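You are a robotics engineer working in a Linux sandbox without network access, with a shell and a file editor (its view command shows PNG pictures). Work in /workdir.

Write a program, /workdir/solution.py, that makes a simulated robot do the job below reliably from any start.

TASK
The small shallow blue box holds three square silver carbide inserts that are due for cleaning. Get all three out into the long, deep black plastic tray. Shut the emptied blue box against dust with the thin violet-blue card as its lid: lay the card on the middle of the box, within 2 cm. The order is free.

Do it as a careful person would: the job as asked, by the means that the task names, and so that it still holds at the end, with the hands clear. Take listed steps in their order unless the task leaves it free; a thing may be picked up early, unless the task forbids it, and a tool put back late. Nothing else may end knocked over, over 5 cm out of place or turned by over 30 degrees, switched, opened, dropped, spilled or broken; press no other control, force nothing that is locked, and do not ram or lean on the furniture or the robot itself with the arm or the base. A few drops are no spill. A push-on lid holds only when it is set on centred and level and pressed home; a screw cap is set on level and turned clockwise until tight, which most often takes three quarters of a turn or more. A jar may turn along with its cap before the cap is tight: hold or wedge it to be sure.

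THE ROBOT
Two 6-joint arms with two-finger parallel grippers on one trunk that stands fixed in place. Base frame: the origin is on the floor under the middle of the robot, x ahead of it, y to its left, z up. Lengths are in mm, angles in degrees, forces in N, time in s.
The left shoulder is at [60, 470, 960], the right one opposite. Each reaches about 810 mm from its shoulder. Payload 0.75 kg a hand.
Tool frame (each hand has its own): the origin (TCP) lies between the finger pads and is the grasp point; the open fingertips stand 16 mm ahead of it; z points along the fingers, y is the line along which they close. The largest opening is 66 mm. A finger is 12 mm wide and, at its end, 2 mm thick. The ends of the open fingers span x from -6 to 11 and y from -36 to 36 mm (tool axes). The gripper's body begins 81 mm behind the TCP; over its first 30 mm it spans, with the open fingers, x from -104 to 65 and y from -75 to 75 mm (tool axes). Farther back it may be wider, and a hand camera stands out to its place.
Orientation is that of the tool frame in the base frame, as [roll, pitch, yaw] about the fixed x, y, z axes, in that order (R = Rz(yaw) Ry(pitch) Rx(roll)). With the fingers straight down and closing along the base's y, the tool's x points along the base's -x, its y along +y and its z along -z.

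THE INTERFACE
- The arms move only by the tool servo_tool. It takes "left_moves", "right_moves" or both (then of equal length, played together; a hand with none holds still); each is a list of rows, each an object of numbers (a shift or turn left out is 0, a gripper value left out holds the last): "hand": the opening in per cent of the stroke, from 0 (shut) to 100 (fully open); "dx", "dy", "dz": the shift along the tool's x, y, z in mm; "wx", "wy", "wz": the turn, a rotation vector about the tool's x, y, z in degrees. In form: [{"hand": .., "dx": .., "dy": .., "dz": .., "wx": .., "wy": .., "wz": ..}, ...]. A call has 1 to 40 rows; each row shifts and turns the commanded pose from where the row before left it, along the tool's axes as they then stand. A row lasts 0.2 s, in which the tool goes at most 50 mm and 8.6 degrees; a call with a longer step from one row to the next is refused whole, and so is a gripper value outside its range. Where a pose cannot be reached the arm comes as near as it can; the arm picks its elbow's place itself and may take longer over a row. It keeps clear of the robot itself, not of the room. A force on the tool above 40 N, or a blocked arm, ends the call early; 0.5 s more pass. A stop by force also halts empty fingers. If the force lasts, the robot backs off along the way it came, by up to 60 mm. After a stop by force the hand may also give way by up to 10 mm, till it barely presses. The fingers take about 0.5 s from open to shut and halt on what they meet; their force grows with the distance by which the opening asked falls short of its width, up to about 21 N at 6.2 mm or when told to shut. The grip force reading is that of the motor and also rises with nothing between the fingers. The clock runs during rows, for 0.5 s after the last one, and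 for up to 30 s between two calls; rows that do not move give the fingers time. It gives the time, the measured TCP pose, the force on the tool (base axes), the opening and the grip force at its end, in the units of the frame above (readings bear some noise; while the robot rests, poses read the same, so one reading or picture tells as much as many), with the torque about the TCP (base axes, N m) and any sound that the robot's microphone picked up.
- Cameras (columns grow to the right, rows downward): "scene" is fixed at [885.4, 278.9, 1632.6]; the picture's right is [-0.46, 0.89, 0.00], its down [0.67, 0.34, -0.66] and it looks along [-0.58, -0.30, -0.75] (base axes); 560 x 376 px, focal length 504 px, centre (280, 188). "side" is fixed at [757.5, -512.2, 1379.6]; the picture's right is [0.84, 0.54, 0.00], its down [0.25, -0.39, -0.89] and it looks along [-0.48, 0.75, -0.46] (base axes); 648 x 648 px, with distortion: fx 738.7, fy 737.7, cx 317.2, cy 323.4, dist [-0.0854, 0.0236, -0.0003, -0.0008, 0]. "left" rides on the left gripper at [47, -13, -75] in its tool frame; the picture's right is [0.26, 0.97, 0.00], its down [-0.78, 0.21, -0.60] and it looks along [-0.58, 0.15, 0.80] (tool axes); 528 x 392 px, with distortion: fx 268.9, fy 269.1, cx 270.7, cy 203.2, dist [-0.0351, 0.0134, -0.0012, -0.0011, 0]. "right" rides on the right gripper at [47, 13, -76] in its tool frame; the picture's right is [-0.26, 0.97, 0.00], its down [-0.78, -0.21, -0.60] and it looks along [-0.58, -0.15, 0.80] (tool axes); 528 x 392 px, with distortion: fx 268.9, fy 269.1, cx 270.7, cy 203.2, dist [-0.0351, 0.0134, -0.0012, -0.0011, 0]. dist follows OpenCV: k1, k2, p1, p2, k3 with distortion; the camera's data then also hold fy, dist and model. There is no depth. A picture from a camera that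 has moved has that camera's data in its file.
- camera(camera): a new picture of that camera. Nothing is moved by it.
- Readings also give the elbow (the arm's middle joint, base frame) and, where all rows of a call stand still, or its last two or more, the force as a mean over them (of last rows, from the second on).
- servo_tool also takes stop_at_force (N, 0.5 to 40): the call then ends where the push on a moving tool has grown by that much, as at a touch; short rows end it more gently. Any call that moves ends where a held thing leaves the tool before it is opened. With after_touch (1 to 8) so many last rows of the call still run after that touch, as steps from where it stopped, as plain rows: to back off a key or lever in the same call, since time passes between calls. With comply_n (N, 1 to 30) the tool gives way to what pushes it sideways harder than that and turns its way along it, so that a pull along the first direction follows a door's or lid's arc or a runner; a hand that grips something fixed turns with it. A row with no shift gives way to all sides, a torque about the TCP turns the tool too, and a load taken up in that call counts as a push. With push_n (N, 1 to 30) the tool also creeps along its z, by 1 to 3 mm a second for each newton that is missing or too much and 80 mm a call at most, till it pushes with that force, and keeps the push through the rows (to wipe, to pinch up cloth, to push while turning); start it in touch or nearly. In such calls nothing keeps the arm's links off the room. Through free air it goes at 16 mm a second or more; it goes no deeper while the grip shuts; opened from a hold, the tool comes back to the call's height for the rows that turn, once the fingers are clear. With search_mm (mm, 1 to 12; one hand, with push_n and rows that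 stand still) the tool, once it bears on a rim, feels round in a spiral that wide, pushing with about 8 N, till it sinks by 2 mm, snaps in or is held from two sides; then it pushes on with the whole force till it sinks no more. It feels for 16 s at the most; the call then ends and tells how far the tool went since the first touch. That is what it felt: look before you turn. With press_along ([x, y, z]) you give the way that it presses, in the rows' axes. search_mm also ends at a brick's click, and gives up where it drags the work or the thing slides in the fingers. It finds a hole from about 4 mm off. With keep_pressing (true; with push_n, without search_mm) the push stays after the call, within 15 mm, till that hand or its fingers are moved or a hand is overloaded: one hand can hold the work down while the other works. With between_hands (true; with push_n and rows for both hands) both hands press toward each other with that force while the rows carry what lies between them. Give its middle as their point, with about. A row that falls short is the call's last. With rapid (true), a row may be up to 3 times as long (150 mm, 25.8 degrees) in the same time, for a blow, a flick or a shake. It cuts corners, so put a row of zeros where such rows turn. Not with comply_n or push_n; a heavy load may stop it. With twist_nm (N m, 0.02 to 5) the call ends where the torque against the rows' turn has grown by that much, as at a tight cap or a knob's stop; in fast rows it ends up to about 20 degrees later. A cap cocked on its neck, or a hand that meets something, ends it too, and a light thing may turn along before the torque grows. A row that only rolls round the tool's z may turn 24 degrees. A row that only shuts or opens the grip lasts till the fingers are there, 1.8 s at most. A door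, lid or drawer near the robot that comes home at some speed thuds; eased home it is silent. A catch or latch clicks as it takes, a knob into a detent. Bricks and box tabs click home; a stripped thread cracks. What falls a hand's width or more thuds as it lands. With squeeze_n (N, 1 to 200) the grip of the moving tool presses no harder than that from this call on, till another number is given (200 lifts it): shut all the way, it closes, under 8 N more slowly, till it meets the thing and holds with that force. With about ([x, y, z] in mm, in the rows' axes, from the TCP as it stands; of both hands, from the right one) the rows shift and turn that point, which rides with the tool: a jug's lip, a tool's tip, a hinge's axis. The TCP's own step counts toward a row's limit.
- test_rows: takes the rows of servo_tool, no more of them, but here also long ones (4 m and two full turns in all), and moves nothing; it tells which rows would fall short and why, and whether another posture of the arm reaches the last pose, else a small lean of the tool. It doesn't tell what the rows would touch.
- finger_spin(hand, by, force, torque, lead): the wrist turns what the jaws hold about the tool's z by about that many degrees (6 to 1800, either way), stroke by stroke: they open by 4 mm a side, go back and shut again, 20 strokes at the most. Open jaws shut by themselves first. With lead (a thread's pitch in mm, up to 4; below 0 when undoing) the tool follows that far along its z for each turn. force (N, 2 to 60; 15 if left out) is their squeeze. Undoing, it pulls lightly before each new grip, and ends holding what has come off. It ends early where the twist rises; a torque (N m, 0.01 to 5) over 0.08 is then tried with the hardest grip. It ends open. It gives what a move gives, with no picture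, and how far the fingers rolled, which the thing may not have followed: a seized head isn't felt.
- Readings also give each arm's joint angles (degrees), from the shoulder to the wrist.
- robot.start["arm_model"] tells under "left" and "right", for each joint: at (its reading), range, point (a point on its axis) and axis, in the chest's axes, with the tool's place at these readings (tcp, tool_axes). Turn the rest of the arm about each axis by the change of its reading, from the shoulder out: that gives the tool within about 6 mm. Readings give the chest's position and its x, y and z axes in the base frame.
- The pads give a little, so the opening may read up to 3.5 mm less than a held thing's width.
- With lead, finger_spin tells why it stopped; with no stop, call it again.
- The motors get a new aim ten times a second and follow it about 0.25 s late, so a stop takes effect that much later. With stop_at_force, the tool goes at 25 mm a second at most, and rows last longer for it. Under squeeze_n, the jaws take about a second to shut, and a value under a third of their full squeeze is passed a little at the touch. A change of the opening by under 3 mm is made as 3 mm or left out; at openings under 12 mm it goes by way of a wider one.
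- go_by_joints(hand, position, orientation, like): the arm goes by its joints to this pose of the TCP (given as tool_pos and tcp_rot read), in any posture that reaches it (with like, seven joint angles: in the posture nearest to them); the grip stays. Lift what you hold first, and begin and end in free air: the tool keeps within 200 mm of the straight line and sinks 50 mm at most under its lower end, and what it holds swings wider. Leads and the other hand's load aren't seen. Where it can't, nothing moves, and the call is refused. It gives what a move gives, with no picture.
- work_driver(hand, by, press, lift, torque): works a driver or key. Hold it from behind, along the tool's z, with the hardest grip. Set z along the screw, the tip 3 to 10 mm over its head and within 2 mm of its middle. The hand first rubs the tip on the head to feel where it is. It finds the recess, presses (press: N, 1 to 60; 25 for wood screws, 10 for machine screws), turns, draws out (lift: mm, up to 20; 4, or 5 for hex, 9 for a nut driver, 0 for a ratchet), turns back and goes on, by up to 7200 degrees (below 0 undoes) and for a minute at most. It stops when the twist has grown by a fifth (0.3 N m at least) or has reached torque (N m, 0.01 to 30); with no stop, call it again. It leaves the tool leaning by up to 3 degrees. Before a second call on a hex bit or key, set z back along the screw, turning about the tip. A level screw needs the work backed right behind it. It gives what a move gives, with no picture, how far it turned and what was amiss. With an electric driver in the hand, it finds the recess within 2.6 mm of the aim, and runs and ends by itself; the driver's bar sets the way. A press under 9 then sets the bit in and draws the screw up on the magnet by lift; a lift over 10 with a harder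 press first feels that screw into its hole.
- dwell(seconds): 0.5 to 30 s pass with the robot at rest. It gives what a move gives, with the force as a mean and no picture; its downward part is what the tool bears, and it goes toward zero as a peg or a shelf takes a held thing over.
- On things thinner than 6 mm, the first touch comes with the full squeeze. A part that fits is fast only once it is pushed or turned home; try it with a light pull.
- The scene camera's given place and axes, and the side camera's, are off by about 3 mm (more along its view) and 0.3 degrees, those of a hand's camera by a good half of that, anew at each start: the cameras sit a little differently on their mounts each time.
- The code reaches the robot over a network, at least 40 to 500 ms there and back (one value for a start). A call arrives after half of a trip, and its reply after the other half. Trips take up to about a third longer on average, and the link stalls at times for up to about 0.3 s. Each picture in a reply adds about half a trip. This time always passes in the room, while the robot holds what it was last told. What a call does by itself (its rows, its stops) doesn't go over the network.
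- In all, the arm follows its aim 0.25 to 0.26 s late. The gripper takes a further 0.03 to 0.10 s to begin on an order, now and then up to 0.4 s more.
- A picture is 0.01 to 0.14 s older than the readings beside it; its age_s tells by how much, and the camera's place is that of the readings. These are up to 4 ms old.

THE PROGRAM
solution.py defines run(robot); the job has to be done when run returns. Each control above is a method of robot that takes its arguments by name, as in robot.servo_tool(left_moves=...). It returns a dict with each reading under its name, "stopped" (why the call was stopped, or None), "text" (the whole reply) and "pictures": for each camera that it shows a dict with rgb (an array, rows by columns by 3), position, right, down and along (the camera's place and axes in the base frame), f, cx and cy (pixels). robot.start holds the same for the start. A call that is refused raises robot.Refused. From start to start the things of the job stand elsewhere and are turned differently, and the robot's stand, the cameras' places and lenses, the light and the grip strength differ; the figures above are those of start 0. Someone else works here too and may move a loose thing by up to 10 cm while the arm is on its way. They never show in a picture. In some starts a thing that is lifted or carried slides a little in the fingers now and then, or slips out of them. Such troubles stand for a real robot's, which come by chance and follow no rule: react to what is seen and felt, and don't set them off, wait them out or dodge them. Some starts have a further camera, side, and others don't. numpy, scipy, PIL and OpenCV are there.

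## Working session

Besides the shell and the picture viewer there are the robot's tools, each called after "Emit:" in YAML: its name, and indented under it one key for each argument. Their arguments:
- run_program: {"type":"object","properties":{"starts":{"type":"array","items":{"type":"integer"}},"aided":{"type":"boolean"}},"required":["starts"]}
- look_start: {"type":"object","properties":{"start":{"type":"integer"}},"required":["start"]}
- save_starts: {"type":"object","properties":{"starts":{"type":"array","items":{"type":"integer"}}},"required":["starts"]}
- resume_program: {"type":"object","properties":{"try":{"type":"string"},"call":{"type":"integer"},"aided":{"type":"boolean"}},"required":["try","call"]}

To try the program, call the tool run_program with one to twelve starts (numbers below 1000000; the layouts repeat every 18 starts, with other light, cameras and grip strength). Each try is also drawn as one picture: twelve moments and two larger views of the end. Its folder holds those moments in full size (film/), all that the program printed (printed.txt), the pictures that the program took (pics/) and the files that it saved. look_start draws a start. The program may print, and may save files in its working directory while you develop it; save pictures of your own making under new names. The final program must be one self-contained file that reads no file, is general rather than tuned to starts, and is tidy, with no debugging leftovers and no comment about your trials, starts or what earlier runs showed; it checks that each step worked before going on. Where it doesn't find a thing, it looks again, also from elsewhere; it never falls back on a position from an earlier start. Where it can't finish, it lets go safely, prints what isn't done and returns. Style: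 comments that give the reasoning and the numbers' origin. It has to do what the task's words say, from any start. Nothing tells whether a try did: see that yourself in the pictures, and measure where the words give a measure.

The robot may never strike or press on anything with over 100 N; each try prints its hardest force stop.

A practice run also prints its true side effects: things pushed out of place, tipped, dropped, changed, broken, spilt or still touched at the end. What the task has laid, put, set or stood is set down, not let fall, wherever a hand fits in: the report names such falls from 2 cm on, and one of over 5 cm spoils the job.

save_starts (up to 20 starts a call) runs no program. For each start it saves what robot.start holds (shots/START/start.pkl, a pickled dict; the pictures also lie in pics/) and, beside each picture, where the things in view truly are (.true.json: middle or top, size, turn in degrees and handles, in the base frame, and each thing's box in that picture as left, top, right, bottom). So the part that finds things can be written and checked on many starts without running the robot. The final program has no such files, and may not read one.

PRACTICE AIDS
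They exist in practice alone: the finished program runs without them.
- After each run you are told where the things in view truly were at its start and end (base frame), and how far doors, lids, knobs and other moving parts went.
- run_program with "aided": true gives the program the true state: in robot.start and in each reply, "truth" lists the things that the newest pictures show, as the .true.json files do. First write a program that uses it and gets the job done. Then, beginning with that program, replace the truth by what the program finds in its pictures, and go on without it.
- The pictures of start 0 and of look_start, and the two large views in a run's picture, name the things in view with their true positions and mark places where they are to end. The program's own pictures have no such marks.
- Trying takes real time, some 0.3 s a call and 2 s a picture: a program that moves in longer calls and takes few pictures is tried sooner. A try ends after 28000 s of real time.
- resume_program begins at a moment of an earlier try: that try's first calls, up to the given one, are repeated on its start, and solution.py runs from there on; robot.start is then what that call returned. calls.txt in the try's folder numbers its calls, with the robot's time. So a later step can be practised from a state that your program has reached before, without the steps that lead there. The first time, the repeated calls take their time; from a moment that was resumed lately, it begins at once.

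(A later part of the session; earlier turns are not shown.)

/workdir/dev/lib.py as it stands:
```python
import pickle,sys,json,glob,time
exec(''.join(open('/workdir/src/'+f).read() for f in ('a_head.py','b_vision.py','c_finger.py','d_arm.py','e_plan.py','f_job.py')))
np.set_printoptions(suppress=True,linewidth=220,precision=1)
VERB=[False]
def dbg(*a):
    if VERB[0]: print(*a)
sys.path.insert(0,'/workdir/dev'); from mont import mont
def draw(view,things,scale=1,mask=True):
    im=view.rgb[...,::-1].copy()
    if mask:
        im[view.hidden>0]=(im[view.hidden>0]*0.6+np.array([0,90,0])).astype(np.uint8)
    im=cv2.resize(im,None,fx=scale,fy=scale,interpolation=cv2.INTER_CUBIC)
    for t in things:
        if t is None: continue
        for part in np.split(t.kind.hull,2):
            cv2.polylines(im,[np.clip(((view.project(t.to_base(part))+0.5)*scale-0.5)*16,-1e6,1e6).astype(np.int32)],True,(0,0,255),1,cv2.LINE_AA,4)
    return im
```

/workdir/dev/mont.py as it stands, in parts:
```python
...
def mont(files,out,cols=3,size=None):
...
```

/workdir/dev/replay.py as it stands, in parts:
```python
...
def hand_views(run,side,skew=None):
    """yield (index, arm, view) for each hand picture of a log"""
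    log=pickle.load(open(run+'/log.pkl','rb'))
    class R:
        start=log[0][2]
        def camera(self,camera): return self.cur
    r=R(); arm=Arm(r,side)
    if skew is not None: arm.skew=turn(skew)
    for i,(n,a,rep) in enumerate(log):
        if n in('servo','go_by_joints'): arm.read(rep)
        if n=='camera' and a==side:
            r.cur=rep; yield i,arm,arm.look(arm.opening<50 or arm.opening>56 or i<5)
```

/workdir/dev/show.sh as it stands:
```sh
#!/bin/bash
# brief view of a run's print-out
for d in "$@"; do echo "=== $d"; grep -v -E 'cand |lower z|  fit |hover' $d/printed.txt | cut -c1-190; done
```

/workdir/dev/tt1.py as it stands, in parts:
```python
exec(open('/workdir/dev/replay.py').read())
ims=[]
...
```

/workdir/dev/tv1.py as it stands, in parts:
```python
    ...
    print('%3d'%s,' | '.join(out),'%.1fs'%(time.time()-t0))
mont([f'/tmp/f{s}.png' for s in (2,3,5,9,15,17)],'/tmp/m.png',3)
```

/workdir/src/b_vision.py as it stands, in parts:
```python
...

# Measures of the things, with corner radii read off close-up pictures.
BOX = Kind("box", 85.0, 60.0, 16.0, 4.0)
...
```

Emit:
run_program:
  starts: [0,17,5,3]

```text
start 0: the program ran to its end; ended at 236 s after 166 calls; force stops 0; side effects: none; picture: runs/007_start0/film.png
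truly, at the start (base frame, mm): carbide insert middle [440.0, 6.0, 885.0], turned -90.0 degrees; green wet grinder trough middle [560.0, 30.0, 914.0], turned 0.0 degrees; carbide insert middle [445.0, 45.0, 885.0], turned -90.0 degrees; carbide insert middle [440.0, 30.0, 885.0], turned -90.0 degrees; diamond hone card middle [528.0, 228.0, 882.0], turned -90.0 degrees; insert tray middle [440.0, 30.0, 888.0], turned -90.0 degrees; beech blank middle [474.0, -230.0, 900.0], turned -85.0 degrees; wax tin lid middle [604.0, -250.0, 916.0], turned -90.0 degrees; wax tin middle [604.0, -250.0, 899.0], turned -90.0 degrees
truly, at the end (base frame, mm): carbide insert middle [580.0, 95.0, 888.0], turned -85.0 degrees; green wet grinder trough middle [558.0, 29.0, 914.0], turned 0.0 degrees; carbide insert middle [583.0, 92.0, 885.0], turned -86.0 degrees; diamond hone card middle [438.0, 27.0, 898.0], turned -92.0 degrees; insert tray middle [438.0, 27.0, 888.0], turned -92.0 degrees; beech blank middle [474.0, -230.0, 900.0], turned -85.0 degrees; wax tin lid middle [604.0, -250.0, 916.0], turned -90.0 degrees
07
[108]       cand insert at (582.2, 100.9, 885.1), turned 0.0 53 0.52
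[108]       cand insert at (585.2, 85.9, 885.1), turned 0.0 32 0.46
[108]     in tray [] 1
[128]     fit card at (528.8, 232.4, 879.9), turned -90.5 0.94/1.00 [ 1.  -2.9 -0. ]
[130]     fit box at (441.1, 36.0, 881.2), turned -92.7 0.94/1.00 [ 0.7 -2.9 -0. ]
[130]       cand insert at (431.3, 32.3, 885.2), turned 30.0 47 0.29
[130] card plan hold(op 64 turn 0 lean 15 roll 0 shift [1.5 0. ] cost 0.9 short 0.0 None) hold(op 61 turn 0 lean 15 roll 0 shift [1.5 0. ] cost 1.0 short 0.0 None)
[130] take card at (528.8, 232.4, 879.9), turned -90.5 hold(op 64 turn 0 lean 15 roll 0 shift [1.5 0. ] cost 0.9 short 0.0 None)
[133]     fit card at (528.5, 230.7, 881.7), turned -90.4 0.91/1.00 [ 1.3 -2.5 -0. ]
[133]   hover 30 err [ 0.1  2.5 27.9]
[135]     fit card at (528.3, 230.8, 881.6), turned -90.3 0.94/1.00 [ 1.4 -2.2 -0. ]
[135]   hover 7 err [-0.4 -0.5  6.5]
[136]       lower z-floor 1.3 [527.6 228.3] lag 0.91 0.50
[137]       lower z-floor 1.4 [527.5 228.3] lag 0.72 0.68
[138]       lower z-floor 1.3 [527.6 228.4] lag 0.94 0.91
[139]     fit card at (528.6, 230.6, 881.6), turned -90.3 0.92/1.00 [ 1.3 -2.  -0. ]
[139]   down: off [ 0.7  1.  -1.3] tilt [0.2 0.8 0. ]
[140]   grip 53.5
[141] route [array([454.8, 207.1, 912.2]), array([441. ,  34.5, 912.2])] hold(op 61 turn 0 lean 15 roll 0 shift [1.5 0. ] cost 0.9 short 0.0 None)
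[146]     box below box at (439.1, 26.0, 881.2), turned -88.2 0.05
[147]     in hand card at (441.0, 38.0, 905.9), turned -91.8 0.91 vs card at (440.5, 36.6, 906.2), turned -92.4 [ 2.  -0.6  0. ]
[149]   lid err [-0.3 -0.8 15.4] [-12.9   0.2   0. ]
[150]     in hand card at (440.6, 35.2, 912.4), turned -93.0 0.98 vs card at (440.3, 33.9, 912.9), turned -93.6 [ 1.7 -0.4  0. ]
[153]   lid err [-0.1 -0.8  7.7] [-13.3   0.4   0. ]
[154]       lower z-floor 1.8 [441.1  31.5] lag 0.97 -0.19
[155]       lower z-floor 1.7 [441.4  31.1] lag 0.01 -0.05
[156]       lower z-floor 1.7 [441.9  30.2] lag 0.21 0.07
[157]       lower z-floor 1.6 [441.9  30.2] lag 0.41 0.27
[158]       lower z-floor 1.5 [442.   29.9] lag 0.61 0.49
[159]       lower z-floor 1.5 [442.   29.9] lag 0.81 0.68
[160]       lower z-floor 1.4 [442.2  29.7] lag 1.01 0.94
[165]     at box card at (438.6, 36.2, 897.8), turned -92.7 0.92/0.86 [0.7 1.4 0. ]
[165] lid card at (438.6, 36.2, 897.8), turned -92.7 box at (437.1, 38.0, 881.2), turned -94.2 -0.01 1.6
Not done: only 1 of the 3 inserts were seen in the tray

start 17: the program ran to its end; ended at 221 s after 160 calls; force stops 0; side effects: none; picture: runs/007_start17/film.png
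truly, at the start (base frame, mm): carbide insert middle [390.0, -44.0, 885.0], turned -90.0 degrees; green wet grinder trough middle [490.0, -13.0, 914.0], turned -178.0 degrees; carbide insert middle [395.0, -5.0, 885.0], turned -90.0 degrees; carbide insert middle [390.0, -20.0, 885.0], turned -90.0 degrees; diamond hone card middle [515.0, 198.0, 882.0], turned -90.0 degrees; insert tray middle [390.0, -20.0, 888.0], turned -90.0 degrees; beech blank middle [424.0, -280.0, 900.0], turned -85.0 degrees; wax tin lid middle [554.0, -300.0, 916.0], turned -90.0 degrees; wax tin middle [554.0, -300.0, 899.0], turned -90.0 degrees; polishing block middle [634.0, 90.0, 896.0], turned -5.0 degrees; sanding block middle [634.0, -200.0, 895.0], turned -5.0 degrees
truly, at the end (base frame, mm): carbide insert middle [514.0, -135.0, 885.0], turned -91.0 degrees; green wet grinder trough middle [502.0, -55.0, 914.0], turned -179.0 degrees; carbide insert middle [510.0, -72.0, 885.0], turned -92.0 degrees; carbide insert middle [511.0, -99.0, 885.0], turned -93.0 degrees; diamond hone card middle [380.0, -19.0, 898.0], turned -90.0 degrees; insert tray middle [382.0, -20.0, 888.0], turned -90.0 degrees; beech blank middle [424.0, -280.0, 900.0], turned -85.0 degrees; wax tin lid middle [554.0, -300.0, 916.0], turned -90.0 degrees; wax tin middle [554.0, -300.0, 899.0], turned -90.0 degrees; helical cutterhead middle [629.0, 430.0, 923.0], turned -90.0 degrees; wooden mallet middle [544.0, -460.0, 910.0], turned 2.0 degrees; cutterhead cradle middle [629.0, 420.0, 903.0], turned -90.0 degrees
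), turned -89.3 0.93/1.00 [ 0.6 -0.2 -0. ]
[121] card plan hold(op 64 turn 0 lean 15 roll 0 shift [1.5 0. ] cost 0.9 short 0.0 None) hold(op 61 turn 0 lean 15 roll 0 shift [1.5 0. ] cost 0.7 short 0.0 None)
[121] take card at (515.5, 198.2, 879.1), turned -89.3 hold(op 64 turn 0 lean 15 roll 0 shift [1.5 0. ] cost 0.9 short 0.0 None)
[126]     fit card at (515.1, 198.4, 879.8), turned -88.9 0.93/1.00 [ 0.5  0.1 -0. ]
[126]   hover 30 err [-0.2 -0.3 27.3]
[128]     fit card at (515.3, 198.5, 879.8), turned -88.9 0.94/1.00 [ 0.5  0.2 -0. ]
[128]   hover 7 err [-0.2 -0.1  8.5]
[129]       lower z-floor 2.5 [513.9 197.3] lag 1.13 0.56
[130]       lower z-floor 1.5 [513.8 197.4] lag 0.77 0.65
[131]       lower z-floor 1.5 [513.9 197.4] lag 0.87 0.85
[132]       lower z-floor 1.3 [514.3 197.3] lag 1.09 1.04
[133]     fit card at (515.4, 198.4, 879.7), turned -88.9 0.94/1.00 [ 0.4  0.3 -0. ]
[133]   down: off [-0.4  1.1 -1.4] tilt [0.1 0.5 0. ]
[134]   grip 53.7
[135] route [array([388.7, 102.9, 910.9]), array([381.4, -21.6, 910.9])] hold(op 61 turn 0 lean 15 roll 0 shift [1.5 0. ] cost 0.9 short 0.0 None)
[140]     box below box at (389.3, -12.1, 879.9), turned -96.3 0.14
[141]     in hand card at (382.3, -19.1, 907.1), turned -89.1 1.0 vs card at (382.4, -18.6, 908.4), turned -89.2 [0.2 0.3 0. ]
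[143]   lid err [ 0.7  0.7 14.3] [-14.8   0.1   0. ]
[144]     in hand card at (382.0, -19.4, 910.2), turned -88.9 1.0 vs card at (382.1, -18.8, 911.5), turned -88.9 [0.2 0.3 0. ]
[145]   lid err [-0.9  0.4  5.6] [-14.8   0.1   0. ]
[146]       lower z-floor 0.3 [379.9 -20. ] lag 0.75 0.55
[147]       lower z-floor 0.2 [379.9 -20.1] lag 0.74 0.72
[148]       lower z-floor 0.2 [379.8 -20.1] lag 0.94 0.72
[154]     at box card at (377.8, -15.5, 900.7), turned -89.8 0.91/0.93 [-5.2  0.3  0. ]
[157]     tray tray at (503.5, -52.8, 879.9), turned -89.1 0.88 wrong 0.05
[157]       cand insert at (513.3, -133.8, 883.9), turned 0.0 63 1.0
[157]       cand insert at (509.5, -70.1, 883.9), turned 0.0 59 1.0
[157]       cand insert at (511.0, -97.8, 883.9), turned 0.0 55 1.0
[157]     in tray [insert at (513.8, -134.6, 883.9), turned -1.4, insert at (510.0, -70.6, 883.9), turned -2.1, insert at (511.2, -98.5, 883.9), turned -3.1] 3
[159]     at box card at (377.5, -15.7, 900.3), turned -89.9 0.86/0.93 [-3.9  0.1  0. ]
[159] lid card at (377.5, -15.7, 900.3), turned -89.9 box at (379.3, -18.1, 879.9), turned -90.8 -0.01 3.9
The inserts lie in the tray and the card lies on the box.

start 5: the program ran to its end; ended at 114 s after 57 calls; force stops 0; side effects: none; picture: runs/007_start5/film.png
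truly, at the start (base frame, mm): carbide insert middle [440.0, 6.0, 885.0], turned -90.0 degrees; green wet grinder trough middle [562.0, 111.0, 914.0], turned -176.0 degrees; carbide insert middle [445.0, 45.0, 885.0], turned -90.0 degrees; carbide insert middle [440.0, 30.0, 885.0], turned -90.0 degrees; diamond hone card middle [457.0, 178.0, 882.0], turned -90.0 degrees; insert tray middle [440.0, 30.0, 888.0], turned -90.0 degrees; beech blank middle [474.0, -230.0, 900.0], turned -85.0 degrees; wax tin lid middle [604.0, -250.0, 916.0], turned -90.0 degrees
truly, at the end (base frame, mm): carbide insert middle [441.0, 4.0, 885.0], turned -90.0 degrees; green wet grinder trough middle [562.0, 111.0, 914.0], turned -176.0 degrees; carbide insert middle [446.0, 44.0, 885.0], turned -90.0 degrees; carbide insert middle [441.0, 29.0, 885.0], turned -90.0 degrees; diamond hone card middle [457.0, 178.0, 882.0], turned -90.0 degrees; insert tray middle [441.0, 28.0, 888.0], turned -90.0 degrees; beech blank middle [474.0, -230.0, 900.0], turned -85.0 degrees; wax tin lid middle [604.0, -250.0, 916.0], turned -90.0 degrees
3.6, 45.2, 885.5), turned 0.0 40 0.57
[27]   hover 30 err [-1.9 -0.3 28.3]
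[32]     fit box at (439.1, 29.3, 881.3), turned -90.5 0.65/1.00 [1. 0. 0.]
[32]       cand insert at (439.0, 4.9, 885.3), turned 0.0 62 1.0
[32]       cand insert at (444.2, 45.4, 885.3), turned 80.0 43 0.72
[32]       cand insert at (439.0, 29.7, 885.3), turned 0.0 48 0.9
[32]   hover 7 err [0.3 0.4 5.9]
[33]       lower z-floor 3.8 [439.7  27.5] lag 0.78 0.20
[34]       lower z-floor 3.7 [439.7  27.3] lag 0.40 0.36
[35]       lower z-floor 0.9 [440.   26.8] lag 0.60 0.16
[36]       lower z-floor 0.8 [440.1  26.6] lag 0.36 0.30
[37]       lower z-floor 0.5 [441.1  25.8] lag 0.55 0.49
[38]       lower z-floor 0.5 [441.1  25.7] lag 0.75 0.67
[39]       lower z-floor 0.5 [441.   25.7] lag 0.95 0.69
[40]     fit box at (440.1, 28.1, 881.3), turned -90.5 0.61/1.00 [1.  0.1 0. ]
[40]       cand insert at (439.7, 4.1, 885.3), turned 0.0 64 1.0
[40]       cand insert at (440.5, 28.1, 885.3), turned 0.0 44 0.84
[40]       cand insert at (445.0, 43.8, 885.3), turned 0.0 50 0.73
[40]   down: off [ 0.6 -1.  -0.6] tilt [0.3 0.4 0. ]
[41]   grip 14.0
[43] drop None None
Trying again: no free spot in the tray is within reach
[43] drop None None
Trying again: no free spot in the tray is within reach
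[43] drop None None
Trying again: no free spot in the tray is within reach
[43] drop None None
Trying again: no free spot in the tray is within reach
[43] drop None None
Trying again: no free spot in the tray is within reach
[43] drop None None
Trying again: no free spot in the tray is within reach
[43] drop None None
Trying again: no free spot in the tray is within reach
[43] drop None None
Trying again: no free spot in the tray is within reach
[43] drop None None
Trying again: no free spot in the tray is within reach
[43] drop None None
Trying again: no free spot in the tray is within reach
[43] drop None None
Trying again: no free spot in the tray is within reach
[43] drop None None
Trying again: no free spot in the tray is within reach
[43] drop None None
Trying again: no free spot in the tray is within reach
[49]       lower z-floor 2.4 [438.8  26.8] lag 1.18 0.53
[50]       lower z-floor 0.6 [438.8  27. ] lag 0.73 0.50
[51]       lower z-floor 0.5 [439.   26.8] lag 0.70 0.44
[52]       lower z-floor 0.4 [439.1  26.7] lag 0.90 0.66
[53]       lower z-floor 0.4 [439.3  26.1] lag 1.10 0.77
Not done: only 0 of the 3 inserts were seen in the tray
Not done: the box isn't seen to be shut with the card

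start 3: the program ran to its end; ended at 236 s after 168 calls; force stops 0; side effects: none; picture: runs/007_start3/film.png
truly, at the start (base frame, mm): carbide insert middle [390.0, -44.0, 885.0], turned -90.0 degrees; green wet grinder trough middle [518.0, -24.0, 914.0], turned 179.0 degrees; carbide insert middle [395.0, -5.0, 885.0], turned -90.0 degrees; carbide insert middle [390.0, -20.0, 885.0], turned -90.0 degrees; diamond hone card middle [455.0, 177.0, 882.0], turned -90.0 degrees; insert tray middle [390.0, -20.0, 888.0], turned -90.0 degrees; beech blank middle [424.0, -280.0, 900.0], turned -85.0 degrees; wax tin lid middle [554.0, -300.0, 916.0], turned -90.0 degrees; wax tin middle [554.0, -300.0, 899.0], turned -90.0 degrees; polishing block middle [634.0, 90.0, 896.0], turned -5.0 degrees; sanding block middle [634.0, -200.0, 895.0], turned -5.0 degrees
truly, at the end (base frame, mm): green wet grinder trough middle [516.0, -24.0, 914.0], turned 179.0 degrees; diamond hone card middle [388.0, -21.0, 898.0], turned -91.0 degrees; insert tray middle [387.0, -19.0, 888.0], turned -90.0 degrees; beech blank middle [424.0, -280.0, 900.0], turned -85.0 degrees; wax tin lid middle [554.0, -300.0, 916.0], turned -90.0 degrees; wax tin middle [554.0, -300.0, 899.0], turned -90.0 degrees; worn carbide insert middle [629.0, 420.0, 954.0], turned -108.0 degrees; helical cutterhead middle [629.0, 430.0, 923.0], turned -90.0 degrees; wooden mallet middle [544.0, -460.0, 910.0], turned 2.0 degrees; cutterhead cradle middle [629.0, 420.0, 903.0], turned -90.0 degrees
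7, 878.1), turned -90.8 hold(op 64 turn 0 lean 15 roll 0 shift [1.5 0. ] cost 0.9 short 0.0 None)
[129]     fit card at (454.4, 174.2, 877.3), turned -91.0 0.91/1.00 [-1.   2.8 -0. ]
[129]   hover 30 err [ 0.9 -2.  31.4]
[134]     fit card at (454.3, 174.0, 877.7), turned -91.2 0.96/1.00 [-1.2  2.8 -0. ]
[134]   hover 7 err [-0.2 -0.2  6.2]
[135]       lower z-floor 1.0 [453.7 173.1] lag 0.93 0.39
[136]       lower z-floor 1.0 [453.9 173.1] lag 0.63 0.60
[137]       lower z-floor 1.0 [454. 173.] lag 0.86 0.81
[138]       lower z-floor 0.5 [454.4 172.9] lag 1.10 0.99
[139]     fit card at (454.7, 173.8, 877.0), turned -91.2 0.91/1.00 [-1.1  2.9 -0. ]
[139]   down: off [-0.5  0.3 -1.3] tilt [0.  0.3 0. ]
[140]   grip 53.6
[141] route [array([407.8, 117.8, 909.6]), array([389.9, -27.4, 909.6])] hold(op 61 turn 0 lean 15 roll 0 shift [1.5 0. ] cost 1.3 short 0.0 None)
[146]     box below box at (472.0, -23.9, 878.6), turned -92.0 -0.02
[147]     in hand card at (391.0, -25.8, 905.5), turned -90.9 1.0 vs card at (391.1, -25.0, 906.8), turned -90.5 [0.  0.4 0. ]
[148]   lid err [-0.5 -0.5 11.8] [-15.    0.4   0. ]
[149]     in hand card at (390.0, -25.6, 907.1), turned -89.8 0.91 vs card at (389.6, -25.5, 907.7), turned -90.1 [ 1.9 -0.8  0. ]
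[150]   lid err [-0.7  0.4  6. ] [-13.1  -0.6   0. ]
[151]       lower z-floor 4.8 [388.7 -26.8] lag 0.79 0.77
[152]       lower z-floor 2.3 [388.4 -26.6] lag 0.97 0.34
[153]       lower z-floor 2.2 [388.8 -27.1] lag 0.53 0.56
[154]       lower z-floor 1.2 [389.  -27.7] lag 0.73 0.61
[155]       lower z-floor -0.2 [389.2 -28.2] lag 0.81 0.61
[156]       lower z-floor -0.4 [389.3 -28.4] lag 0.81 0.82
[157]       lower z-floor -0.6 [389.  -28.2] lag 1.00 0.81
[163]     at box card at (385.8, -24.7, 900.8), turned -89.9 0.88/0.99 [-1.1  0.5  0. ]
[165]     tray tray at (516.7, -30.9, 878.6), turned -89.0 0.79 wrong 0.08
[165]       cand insert at (527.2, -129.9, 882.6), turned 0.0 59 1.0
[165]       cand insert at (524.2, -66.9, 882.6), turned 0.0 54 1.0
[165]       cand insert at (517.4, -100.6, 882.6), turned 0.0 52 1.0
[165]     in tray [insert at (527.2, -130.0, 882.6), turned 1.0, insert at (524.5, -66.8, 882.6), turned -0.4, insert at (517.9, -101.1, 882.6), turned -1.8] 3
[167]     at box card at (385.9, -25.0, 900.4), turned -89.8 0.92/0.99 [-0.8  0.3  0. ]
[167] lid card at (385.9, -25.0, 900.4), turned -89.8 box at (386.0, -25.9, 878.6), turned -90.5 -0.0 0.9
The inserts lie in the tray and the card lies on the box.
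```

```bash
cd /workdir && dev/show.sh runs/007_start0 runs/007_start17 runs/007_start5 | grep -v 'drop None\|no free spot'
```

```text
=== runs/007_start0
[4] survey tray at (558.0, 32.4, 880.0), turned -90.0 0.76
[4] survey box at (442.0, 30.0, 880.0), turned -88.5 0.74
[4] survey card at (525.6, 225.0, 880.0), turned -91.5 0.78
[9]     tray tray at (561.7, 32.1, 881.8), turned -89.9 0.73 wrong 0.00
[9]     in tray [] 0
[11] take insert at (441.1, 37.2, 884.9), turned -0.9 hold(op 23 turn 270 lean 15 roll 0 shift [2.1 0. ] cost 0.7 short 0.0 None)
[22]   down: off [-1.2  0.5 -0.8] tilt [0.4 0.4 0. ]
[23]   grip 12.9
[25] drop hold(op 22 turn 0 lean 15 roll 14 shift [-64.  -16.2] cost 4.4 short 0.0 None) [577.9  96.1 885.8]
[27]     tray tray at (564.7, 32.7, 882.4), turned -88.2 0.50 wrong 0.00
[29] drop hold(op 22 turn 0 lean 15 roll 14 shift [-64.  -16.2] cost 4.0 short 0.0 None) [579.5  95.7 885.8]
[31]     tray tray at (564.4, 32.6, 882.4), turned -88.3 0.52 wrong 0.00
[31]     in tray [] 0
[43]     in tray [] 0
Trying again: the insert doesn't show where it was set down
[45] take insert at (438.3, 14.1, 884.8), turned -0.4 hold(op 23 turn 270 lean 20 roll 0 shift [2.9 0. ] cost 1.2 short 0.0 None)
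[58]   down: off [ 0.7  0.3 -0.8] tilt [0.  0.6 0. ]
[59]   grip 14.0
[61] drop hold(op 22 turn 0 lean 15 roll 14 shift [-64.  -16.2] cost 4.8 short 0.0 None) [578.8  97.  886.3]
[63]     tray tray at (562.4, 32.4, 882.8), turned -90.4 0.81 wrong 0.00
[63]     in tray [] 0
[75]     in tray [insert at (584.9, 96.9, 886.8), turned 3.7] 1
[77] take insert at (441.4, 53.5, 884.7), turned -0.8 hold(op 23 turn 180 lean -15 roll 0 shift [-2.1  0. ] cost 1.6 short 0.0 None)
[91]   down: off [ 1.4  1.6 -1. ] tilt [0.5 0.3 0. ]
[92]   grip 14.0
   STOPPED 94 stopped in row 4 (left hand): the held thing left the tool; the commanded pose is now the measured one
Trying again: a move was stopped: stopped in row 4 (left hand): the held thing left the tool; the commanded pose is now the measured one
[102]     tray tray at (562.3, 32.4, 881.1), turned -90.3 0.68 wrong 0.06
[102]     in tray [insert at (582.8, 101.3, 885.1), turned 3.8] 1
[104]     tray tray at (561.5, 33.5, 881.1), turned -90.1 0.71 wrong 0.03
[104]     in tray [insert at (585.0, 102.6, 885.1), turned 6.7] 1
[106]     tray tray at (562.2, 35.2, 881.1), turned -90.1 0.75 wrong 0.03
[106]     in tray [insert at (586.9, 100.7, 885.1), turned 7.9] 1
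[108]     tray tray at (562.7, 31.9, 881.1), turned -90.2 0.69 wrong 0.07
[108]     in tray [] 1
[130] card plan hold(op 64 turn 0 lean 15 roll 0 shift [1.5 0. ] cost 0.9 short 0.0 None) hold(op 61 turn 0 lean 15 roll 0 shift [1.5 0. ] cost 1.0 short 0.0 None)
[130] take card at (528.8, 232.4, 879.9), turned -90.5 hold(op 64 turn 0 lean 15 roll 0 shift [1.5 0. ] cost 0.9 short 0.0 None)
[139]   down: off [ 0.7  1.  -1.3] tilt [0.2 0.8 0. ]
[140]   grip 53.5
[141] route [array([454.8, 207.1, 912.2]), array([441. ,  34.5, 912.2])] hold(op 61 turn 0 lean 15 roll 0 shift [1.5 0. ] cost 0.9 short 0.0 None)
[146]     box below box at (439.1, 26.0, 881.2), turned -88.2 0.05
[147]     in hand card at (441.0, 38.0, 905.9), turned -91.8 0.91 vs card at (440.5, 36.6, 906.2), turned -92.4 [ 2.  -0.6  0. ]
[149]   lid err [-0.3 -0.8 15.4] [-12.9   0.2   0. ]
[150]     in hand card at (440.6, 35.2, 912.4), turned -93.0 0.98 vs card at (440.3, 33.9, 912.9), turned -93.6 [ 1.7 -0.4  0. ]
[153]   lid err [-0.1 -0.8  7.7] [-13.3   0.4   0. ]
[165]     at box card at (438.6, 36.2, 897.8), turned -92.7 0.92/0.86 [0.7 1.4 0. ]
[165] lid card at (438.6, 36.2, 897.8), turned -92.7 box at (437.1, 38.0, 881.2), turned -94.2 -0.01 1.6
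Not done: only 1 of the 3 inserts were seen in the tray
=== runs/007_start17
[4] survey tray at (493.2, -14.4, 880.0), turned -88.5 0.87
[4] survey box at (394.0, -16.0, 880.0), turned -94.5 0.7
[4] survey card at (518.4, 205.2, 880.0), turned -90.0 0.62
[9]     tray tray at (489.4, -54.3, 879.6), turned -88.1 0.40 wrong 0.04
[12] survey tray at (511.2, -57.6, 880.0), turned -87.0 0.86
[14]     tray tray at (505.6, -48.2, 879.6), turned -88.3 0.95 wrong 0.00
[14]     in tray [] 0
[16] take insert at (387.7, -39.9, 884.2), turned 0.0 hold(op 23 turn 90 lean 0 roll 0 shift [0. 0.] cost 0.0 short 0.0 None)
[29]   down: off [ 0.7 -0.9 -0.7] tilt [-0.7  0.5  0. ]
[30]   grip 14.0
[32] drop hold(op 22 turn 180 lean 0 roll -7 shift [-80.   8.] cost 1.4 short 0.0 None) [ 516.  -127.9  880.9]
[34]     tray tray at (506.2, -52.3, 880.0), turned -88.0 0.71 wrong 0.00
[34]     in tray [] 0
[46]     in tray [insert at (514.7, -133.2, 884.0), turned -0.8] 1
[48] take insert at (384.8, -17.6, 884.5), turned -0.0 hold(op 23 turn 90 lean 5 roll 0 shift [-1.3  0. ] cost 0.6 short 0.0 None)
[62]   down: off [-1.1 -0.3 -0.6] tilt [-0.7  0.3 -0. ]
[63]   grip 14.3
[65] drop hold(op 22 turn 180 lean 10 roll -7 shift [-48.   8.] cost 1.8 short 0.0 None) [ 515.9 -100.   882.2]
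[67]     tray tray at (505.3, -52.3, 880.3), turned -89.6 0.87 wrong 0.00
[67]     in tray [] 1
[78]     in tray [insert at (513.8, -133.9, 884.3), turned -1.0, insert at (511.4, -97.9, 884.3), turned -2.9] 2
[80] take insert at (386.5, -1.6, 884.4), turned 0.1 hold(op 20 turn 90 lean 10 roll 0 shift [1.4 0. ] cost 1.2 short 0.0 None)
[91]   down: off [ 0.3 -0.1 -0.5] tilt [-0.3  0.2 -0. ]
[92]   grip 14.0
[94] drop hold(op 22 turn 180 lean 10 roll -7 shift [-16.   8.] cost 2.4 short 0.0 None) [513.4 -68.3 882.5]
[96]     tray tray at (503.0, -52.1, 880.6), turned -91.1 0.70 wrong 0.03
[96]     in tray [insert at (513.6, -134.2, 884.6), turned -1.2] 2
[107]     in tray [insert at (510.8, -98.2, 884.6), turned -2.9, insert at (509.5, -70.3, 884.6), turned -2.3, insert at (513.2, -134.2, 884.6), turned -1.0] 3
[111]     tray tray at (503.3, -51.2, 880.5), turned -90.8 0.81 wrong 0.08
[111]     in tray [insert at (509.8, -70.2, 884.5), turned -1.6, insert at (511.1, -97.8, 884.5), turned -2.6, insert at (513.7, -133.7, 884.5), turned -1.3] 3
[117]     tray tray at (506.3, -56.5, 879.7), turned -88.5 0.69 wrong 0.04
[117]     in tray [insert at (512.0, -72.9, 883.7), turned -1.9] 3
[121] card plan hold(op 64 turn 0 lean 15 roll 0 shift [1.5 0. ] cost 0.9 short 0.0 None) hold(op 61 turn 0 lean 15 roll 0 shift [1.5 0. ] cost 0.7 short 0.0 None)
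[121] take card at (515.5, 198.2, 879.1), turned -89.3 hold(op 64 turn 0 lean 15 roll 0 shift [1.5 0. ] cost 0.9 short 0.0 None)
[133]   down: off [-0.4  1.1 -1.4] tilt [0.1 0.5 0. ]
[134]   grip 53.7
[135] route [array([388.7, 102.9, 910.9]), array([381.4, -21.6, 910.9])] hold(op 61 turn 0 lean 15 roll 0 shift [1.5 0. ] cost 0.9 short 0.0 None)
[140]     box below box at (389.3, -12.1, 879.9), turned -96.3 0.14
[141]     in hand card at (382.3, -19.1, 907.1), turned -89.1 1.0 vs card at (382.4, -18.6, 908.4), turned -89.2 [0.2 0.3 0. ]
[143]   lid err [ 0.7  0.7 14.3] [-14.8   0.1   0. ]
[144]     in hand card at (382.0, -19.4, 910.2), turned -88.9 1.0 vs card at (382.1, -18.8, 911.5), turned -88.9 [0.2 0.3 0. ]
[145]   lid err [-0.9  0.4  5.6] [-14.8   0.1   0. ]
[154]     at box card at (377.8, -15.5, 900.7), turned -89.8 0.91/0.93 [-5.2  0.3  0. ]
[157]     tray tray at (503.5, -52.8, 879.9), turned -89.1 0.88 wrong 0.05
[157]     in tray [insert at (513.8, -134.6, 883.9), turned -1.4, insert at (510.0, -70.6, 883.9), turned -2.1, insert at (511.2, -98.5, 883.9), turned -3.1] 3
[159]     at box card at (377.5, -15.7, 900.3), turned -89.9 0.86/0.93 [-3.9  0.1  0. ]
[159] lid card at (377.5, -15.7, 900.3), turned -89.9 box at (379.3, -18.1, 879.9), turned -90.8 -0.01 3.9
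The inserts lie in the tray and the card lies on the box.
=== runs/007_start5
[4] survey tray at (316.8, -320.4, 880.0), turned -91.5 0.4
[4] survey box at (440.0, 28.0, 880.0), turned -91.5 0.59
[4] survey card at (459.0, 176.4, 880.0), turned -88.5 0.68
[8]     tray tray at (287.3, -316.2, 880.5), turned -90.6 0.26 wrong 0.14
[11] survey tray at (320.4, -18.0, 880.0), turned -90.0 0.39
[13]     tray tray at (291.4, -10.7, 880.5), turned -91.1 0.41 wrong 0.07
[16] survey tray at (313.2, -320.4, 880.0), turned -90.0 0.39
[18]     tray tray at (270.2, -332.9, 880.5), turned -89.5 0.32 wrong 0.00
[21] survey tray at (316.8, -320.4, 880.0), turned -91.5 0.4
Trying again: the hand camera can't make out the tray
[23] take insert at (438.4, 30.2, 884.8), turned -1.1 hold(op 23 turn 270 lean 15 roll 0 shift [2.1 0. ] cost 0.7 short 0.0 None)
[40]   down: off [ 0.6 -1.  -0.6] tilt [0.3 0.4 0. ]
[41]   grip 14.0
Not done: only 0 of the 3 inserts were seen in the tray
Not done: the box isn't seen to be shut with the card
```

View /workdir/runs/007_start0/film.png

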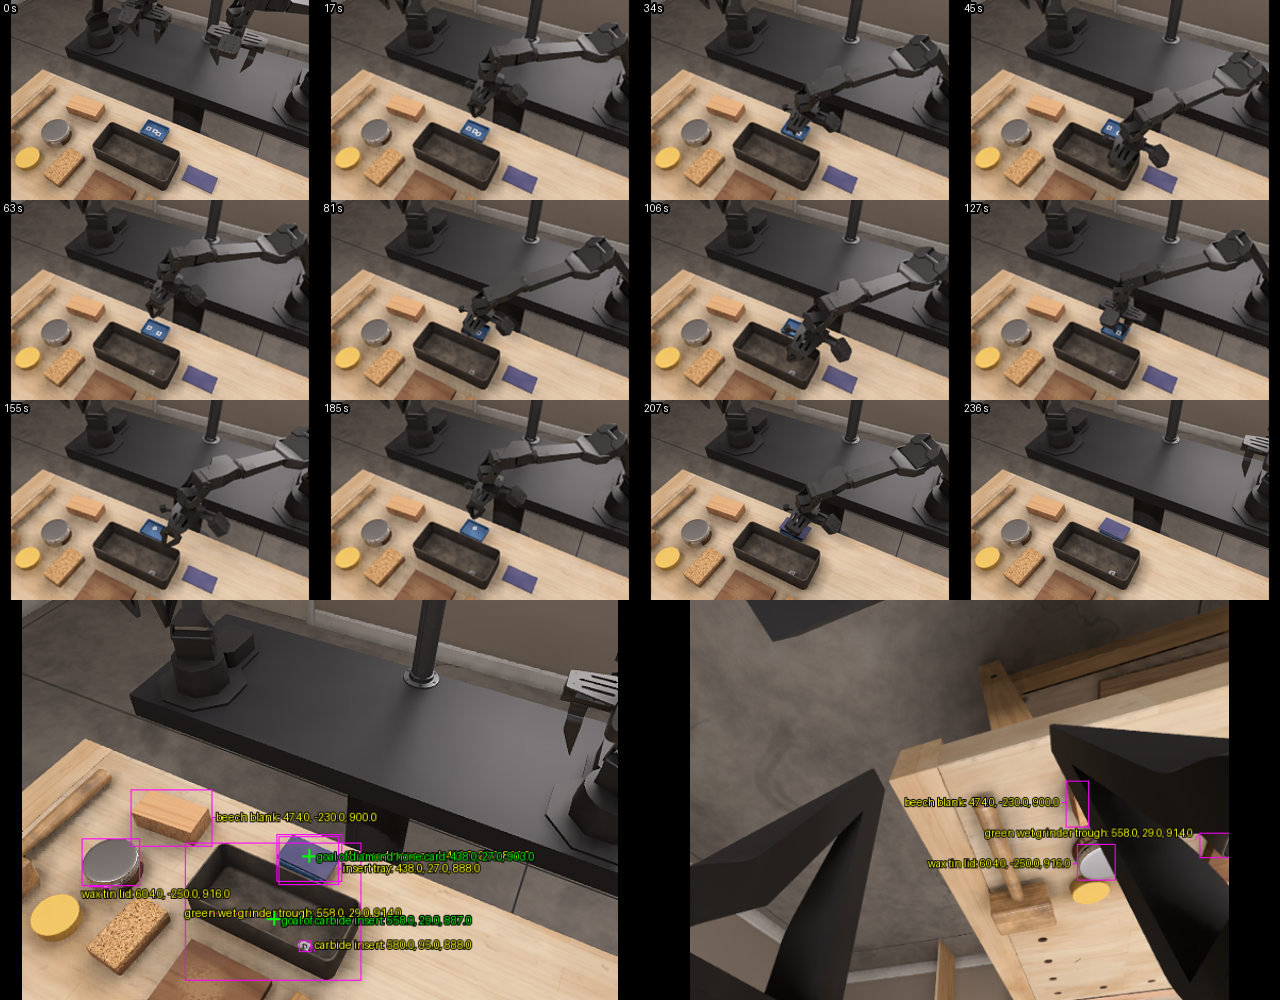

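```bash
cd /workdir && cat > dev/pic.py <<'E'
# pic.py run idx idx ... : montage of the pictures at these log indices
import sys,pickle,cv2,numpy as np
sys.path.insert(0,'/workdir/dev'); from mont import mont
log=pickle.load(open(sys.argv[1]+'/log.pkl','rb')); ims=[]
for a in sys.argv[2:]:
    i=int(a); n,c,r=log[i]
    while n!='camera': i+=1; n,c,r=log[i]
    im=np.ascontiguousarray(r['pictures'][c]['rgb'][...,::-1]); cv2.putText(im,'%d %s'%(i,c),(5,18),0,0.55,(0,255,255),1); ims.append(im)
mont(ims,'/tmp/m.png',min(3,len(ims)),(392,528))
E
sed -n '/^\[3[0-9]\]/p;/^\[4[0-5]\]/p;/^\[9[0-9]\]/p;/^\[10[0-9]\]/p' runs/007_start0/printed.txt | cut -c1-150; python3 dev/pic.py runs/007_start0 27 43 75 91 100 102 108 130 165
```

```text
[31]     tray tray at (564.4, 32.6, 882.4), turned -88.3 0.52 wrong 0.00
[31]     in tray [] 0
[34]       lower z-floor -2.3 [579.4  96.9] lag 1.01 0.12
[35]       lower z-floor -2.4 [579.3  96.9] lag 0.30 0.07
[36]       lower z-floor -2.5 [579.3  96.9] lag 0.49 0.25
[37]       lower z-floor -2.6 [579.3  96.9] lag 0.67 0.43
[38]       lower z-floor -2.7 [579.8  96.6] lag 0.85 0.66
[39]       lower z-floor -2.5 [579.8  96.5] lag 1.03 0.54
[43]       cand insert at (589.2, 97.8, 886.4), turned 0.0 35 0.0
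[43]     in tray [] 0
[45]     fit box at (437.8, 38.2, 880.8), turned -90.3 0.92/1.00 [ 0.5 -2.6 -0. ]
[45]       cand insert at (438.5, 14.2, 884.8), turned 0.0 56 1.0
[45]       cand insert at (443.8, 54.0, 884.8), turned 0.0 50 1.0
[45] take insert at (438.3, 14.1, 884.8), turned -0.4 hold(op 23 turn 270 lean 20 roll 0 shift [2.9 0. ] cost 1.2 short 0.0 None)
[90]       lower z-floor 1.2 [445.9  53.4] lag 1.02 1.13
[91]     fit box at (437.9, 36.4, 880.0), turned -90.1 0.59/0.94 [ 0.8 -3.2 -0. ]
[91]       cand insert at (443.8, 51.5, 884.0), turned 0.0 57 0.73
[91]   down: off [ 1.4  1.6 -1. ] tilt [0.5 0.3 0. ]
[92]   grip 14.0
[100]     fit box at (441.7, 35.8, 881.1), turned -92.6 0.94/1.00 [ 0.6 -3.  -0. ]
[100]       cand insert at (431.9, 32.1, 885.1), turned 30.0 48 0.2
[102]     tray tray at (562.3, 32.4, 881.1), turned -90.3 0.68 wrong 0.06
[102]       cand insert at (581.8, 101.4, 885.1), turned 0.0 55 0.57
[102]       cand insert at (585.5, 86.4, 885.1), turned 0.0 31 0.42
[102]     in tray [insert at (582.8, 101.3, 885.1), turned 3.8] 1
[104]     tray tray at (561.5, 33.5, 881.1), turned -90.1 0.71 wrong 0.03
[104]       cand insert at (584.0, 102.5, 885.1), turned 10.0 56 0.8
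[104]       cand insert at (587.8, 87.5, 885.1), turned 10.0 33 0.0
[104]     in tray [insert at (585.0, 102.6, 885.1), turned 6.7] 1
[106]     tray tray at (562.2, 35.2, 881.1), turned -90.1 0.75 wrong 0.03
[106]       cand insert at (587.7, 99.0, 885.1), turned 0.0 57 0.72
[106]       cand insert at (585.5, 114.0, 885.1), turned 0.0 33 0.0
[106]     in tray [insert at (586.9, 100.7, 885.1), turned 7.9] 1
[108]     tray tray at (562.7, 31.9, 881.1), turned -90.2 0.69 wrong 0.07
[108]       cand insert at (582.2, 100.9, 885.1), turned 0.0 53 0.52
[108]       cand insert at (585.2, 85.9, 885.1), turned 0.0 32 0.46
[108]     in tray [] 1
```

View /tmp/m.png

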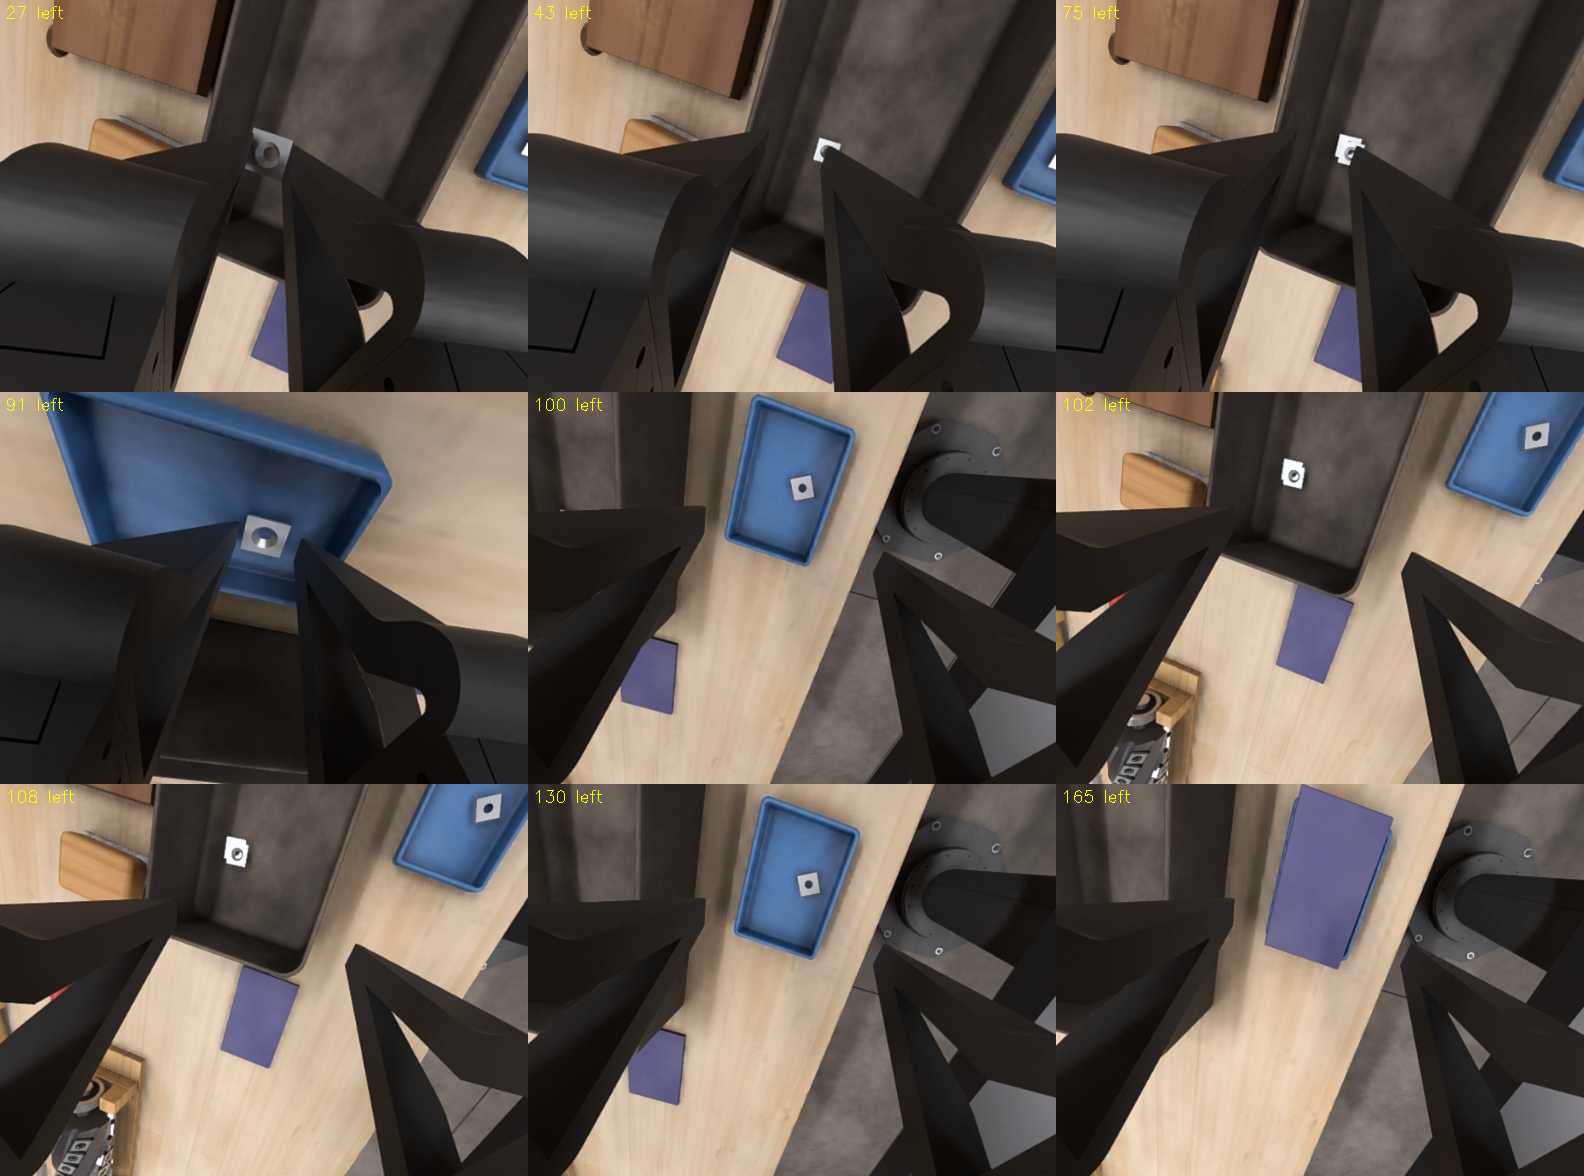

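```bash
cd /workdir && python3 dev/pic.py runs/007_start5 3 4 6 8 10 13; cat dev/tv1.py; grep -h cand runs/00[67]*/printed.txt | awk '{print $(NF-1), $NF}' | awk '$2<0.6' | sort -n | tr '\n' ';'
```

```text
exec(open('/workdir/dev/lib.py').read())
N={'insert tray':BOX,'diamond hone card':CARD,'green wet grinder trough':TRAY}
for s in sorted(int(p.split('/')[1]) for p in glob.glob('shots/*')):
    d=pickle.load(open(f'shots/{s}/start.pkl','rb')); T={t['name']:t for t in json.load(open(f'shots/{s}/pics/000_scene.true.json'))['things']}
    t0=time.time(); out=[]
    class R: start=d
    arms=[Arm(R,k) for k in('left','right')]
    v=View(d['pictures']['scene'])
    for a in arms: a.hide_in(v)
    fit=[]
    for n,k in N.items():
        th=locate([v],k,np.array([450,0,880.]),380)
        f,_=refine(v,th,v.position,0.01,0.01,(4,3,2)); fit.append(f)
        for t in (th,f): out.append('%s %5.1f %5.1f %4.1f s%.2f'%(k.name[0],*(t.foot-T[n]['centre'])[:2],wrap(t.yaw-T[n]['yaw']-(90 if k is TRAY else 0),180),t.score))
    cv2.imwrite(f'/tmp/f{s}.png',draw(v,fit))
    print('%3d'%s,' | '.join(out),'%.1fs'%(time.time()-t0))
mont([f'/tmp/f{s}.png' for s in (2,3,5,9,15,17)],'/tmp/m.png',3)
26 0.0;26 0.54;31 0.42;32 0.46;33 0.0;33 0.0;35 0.0;40 0.57;47 0.29;48 0.2;53 0.52;55 0.57;
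```

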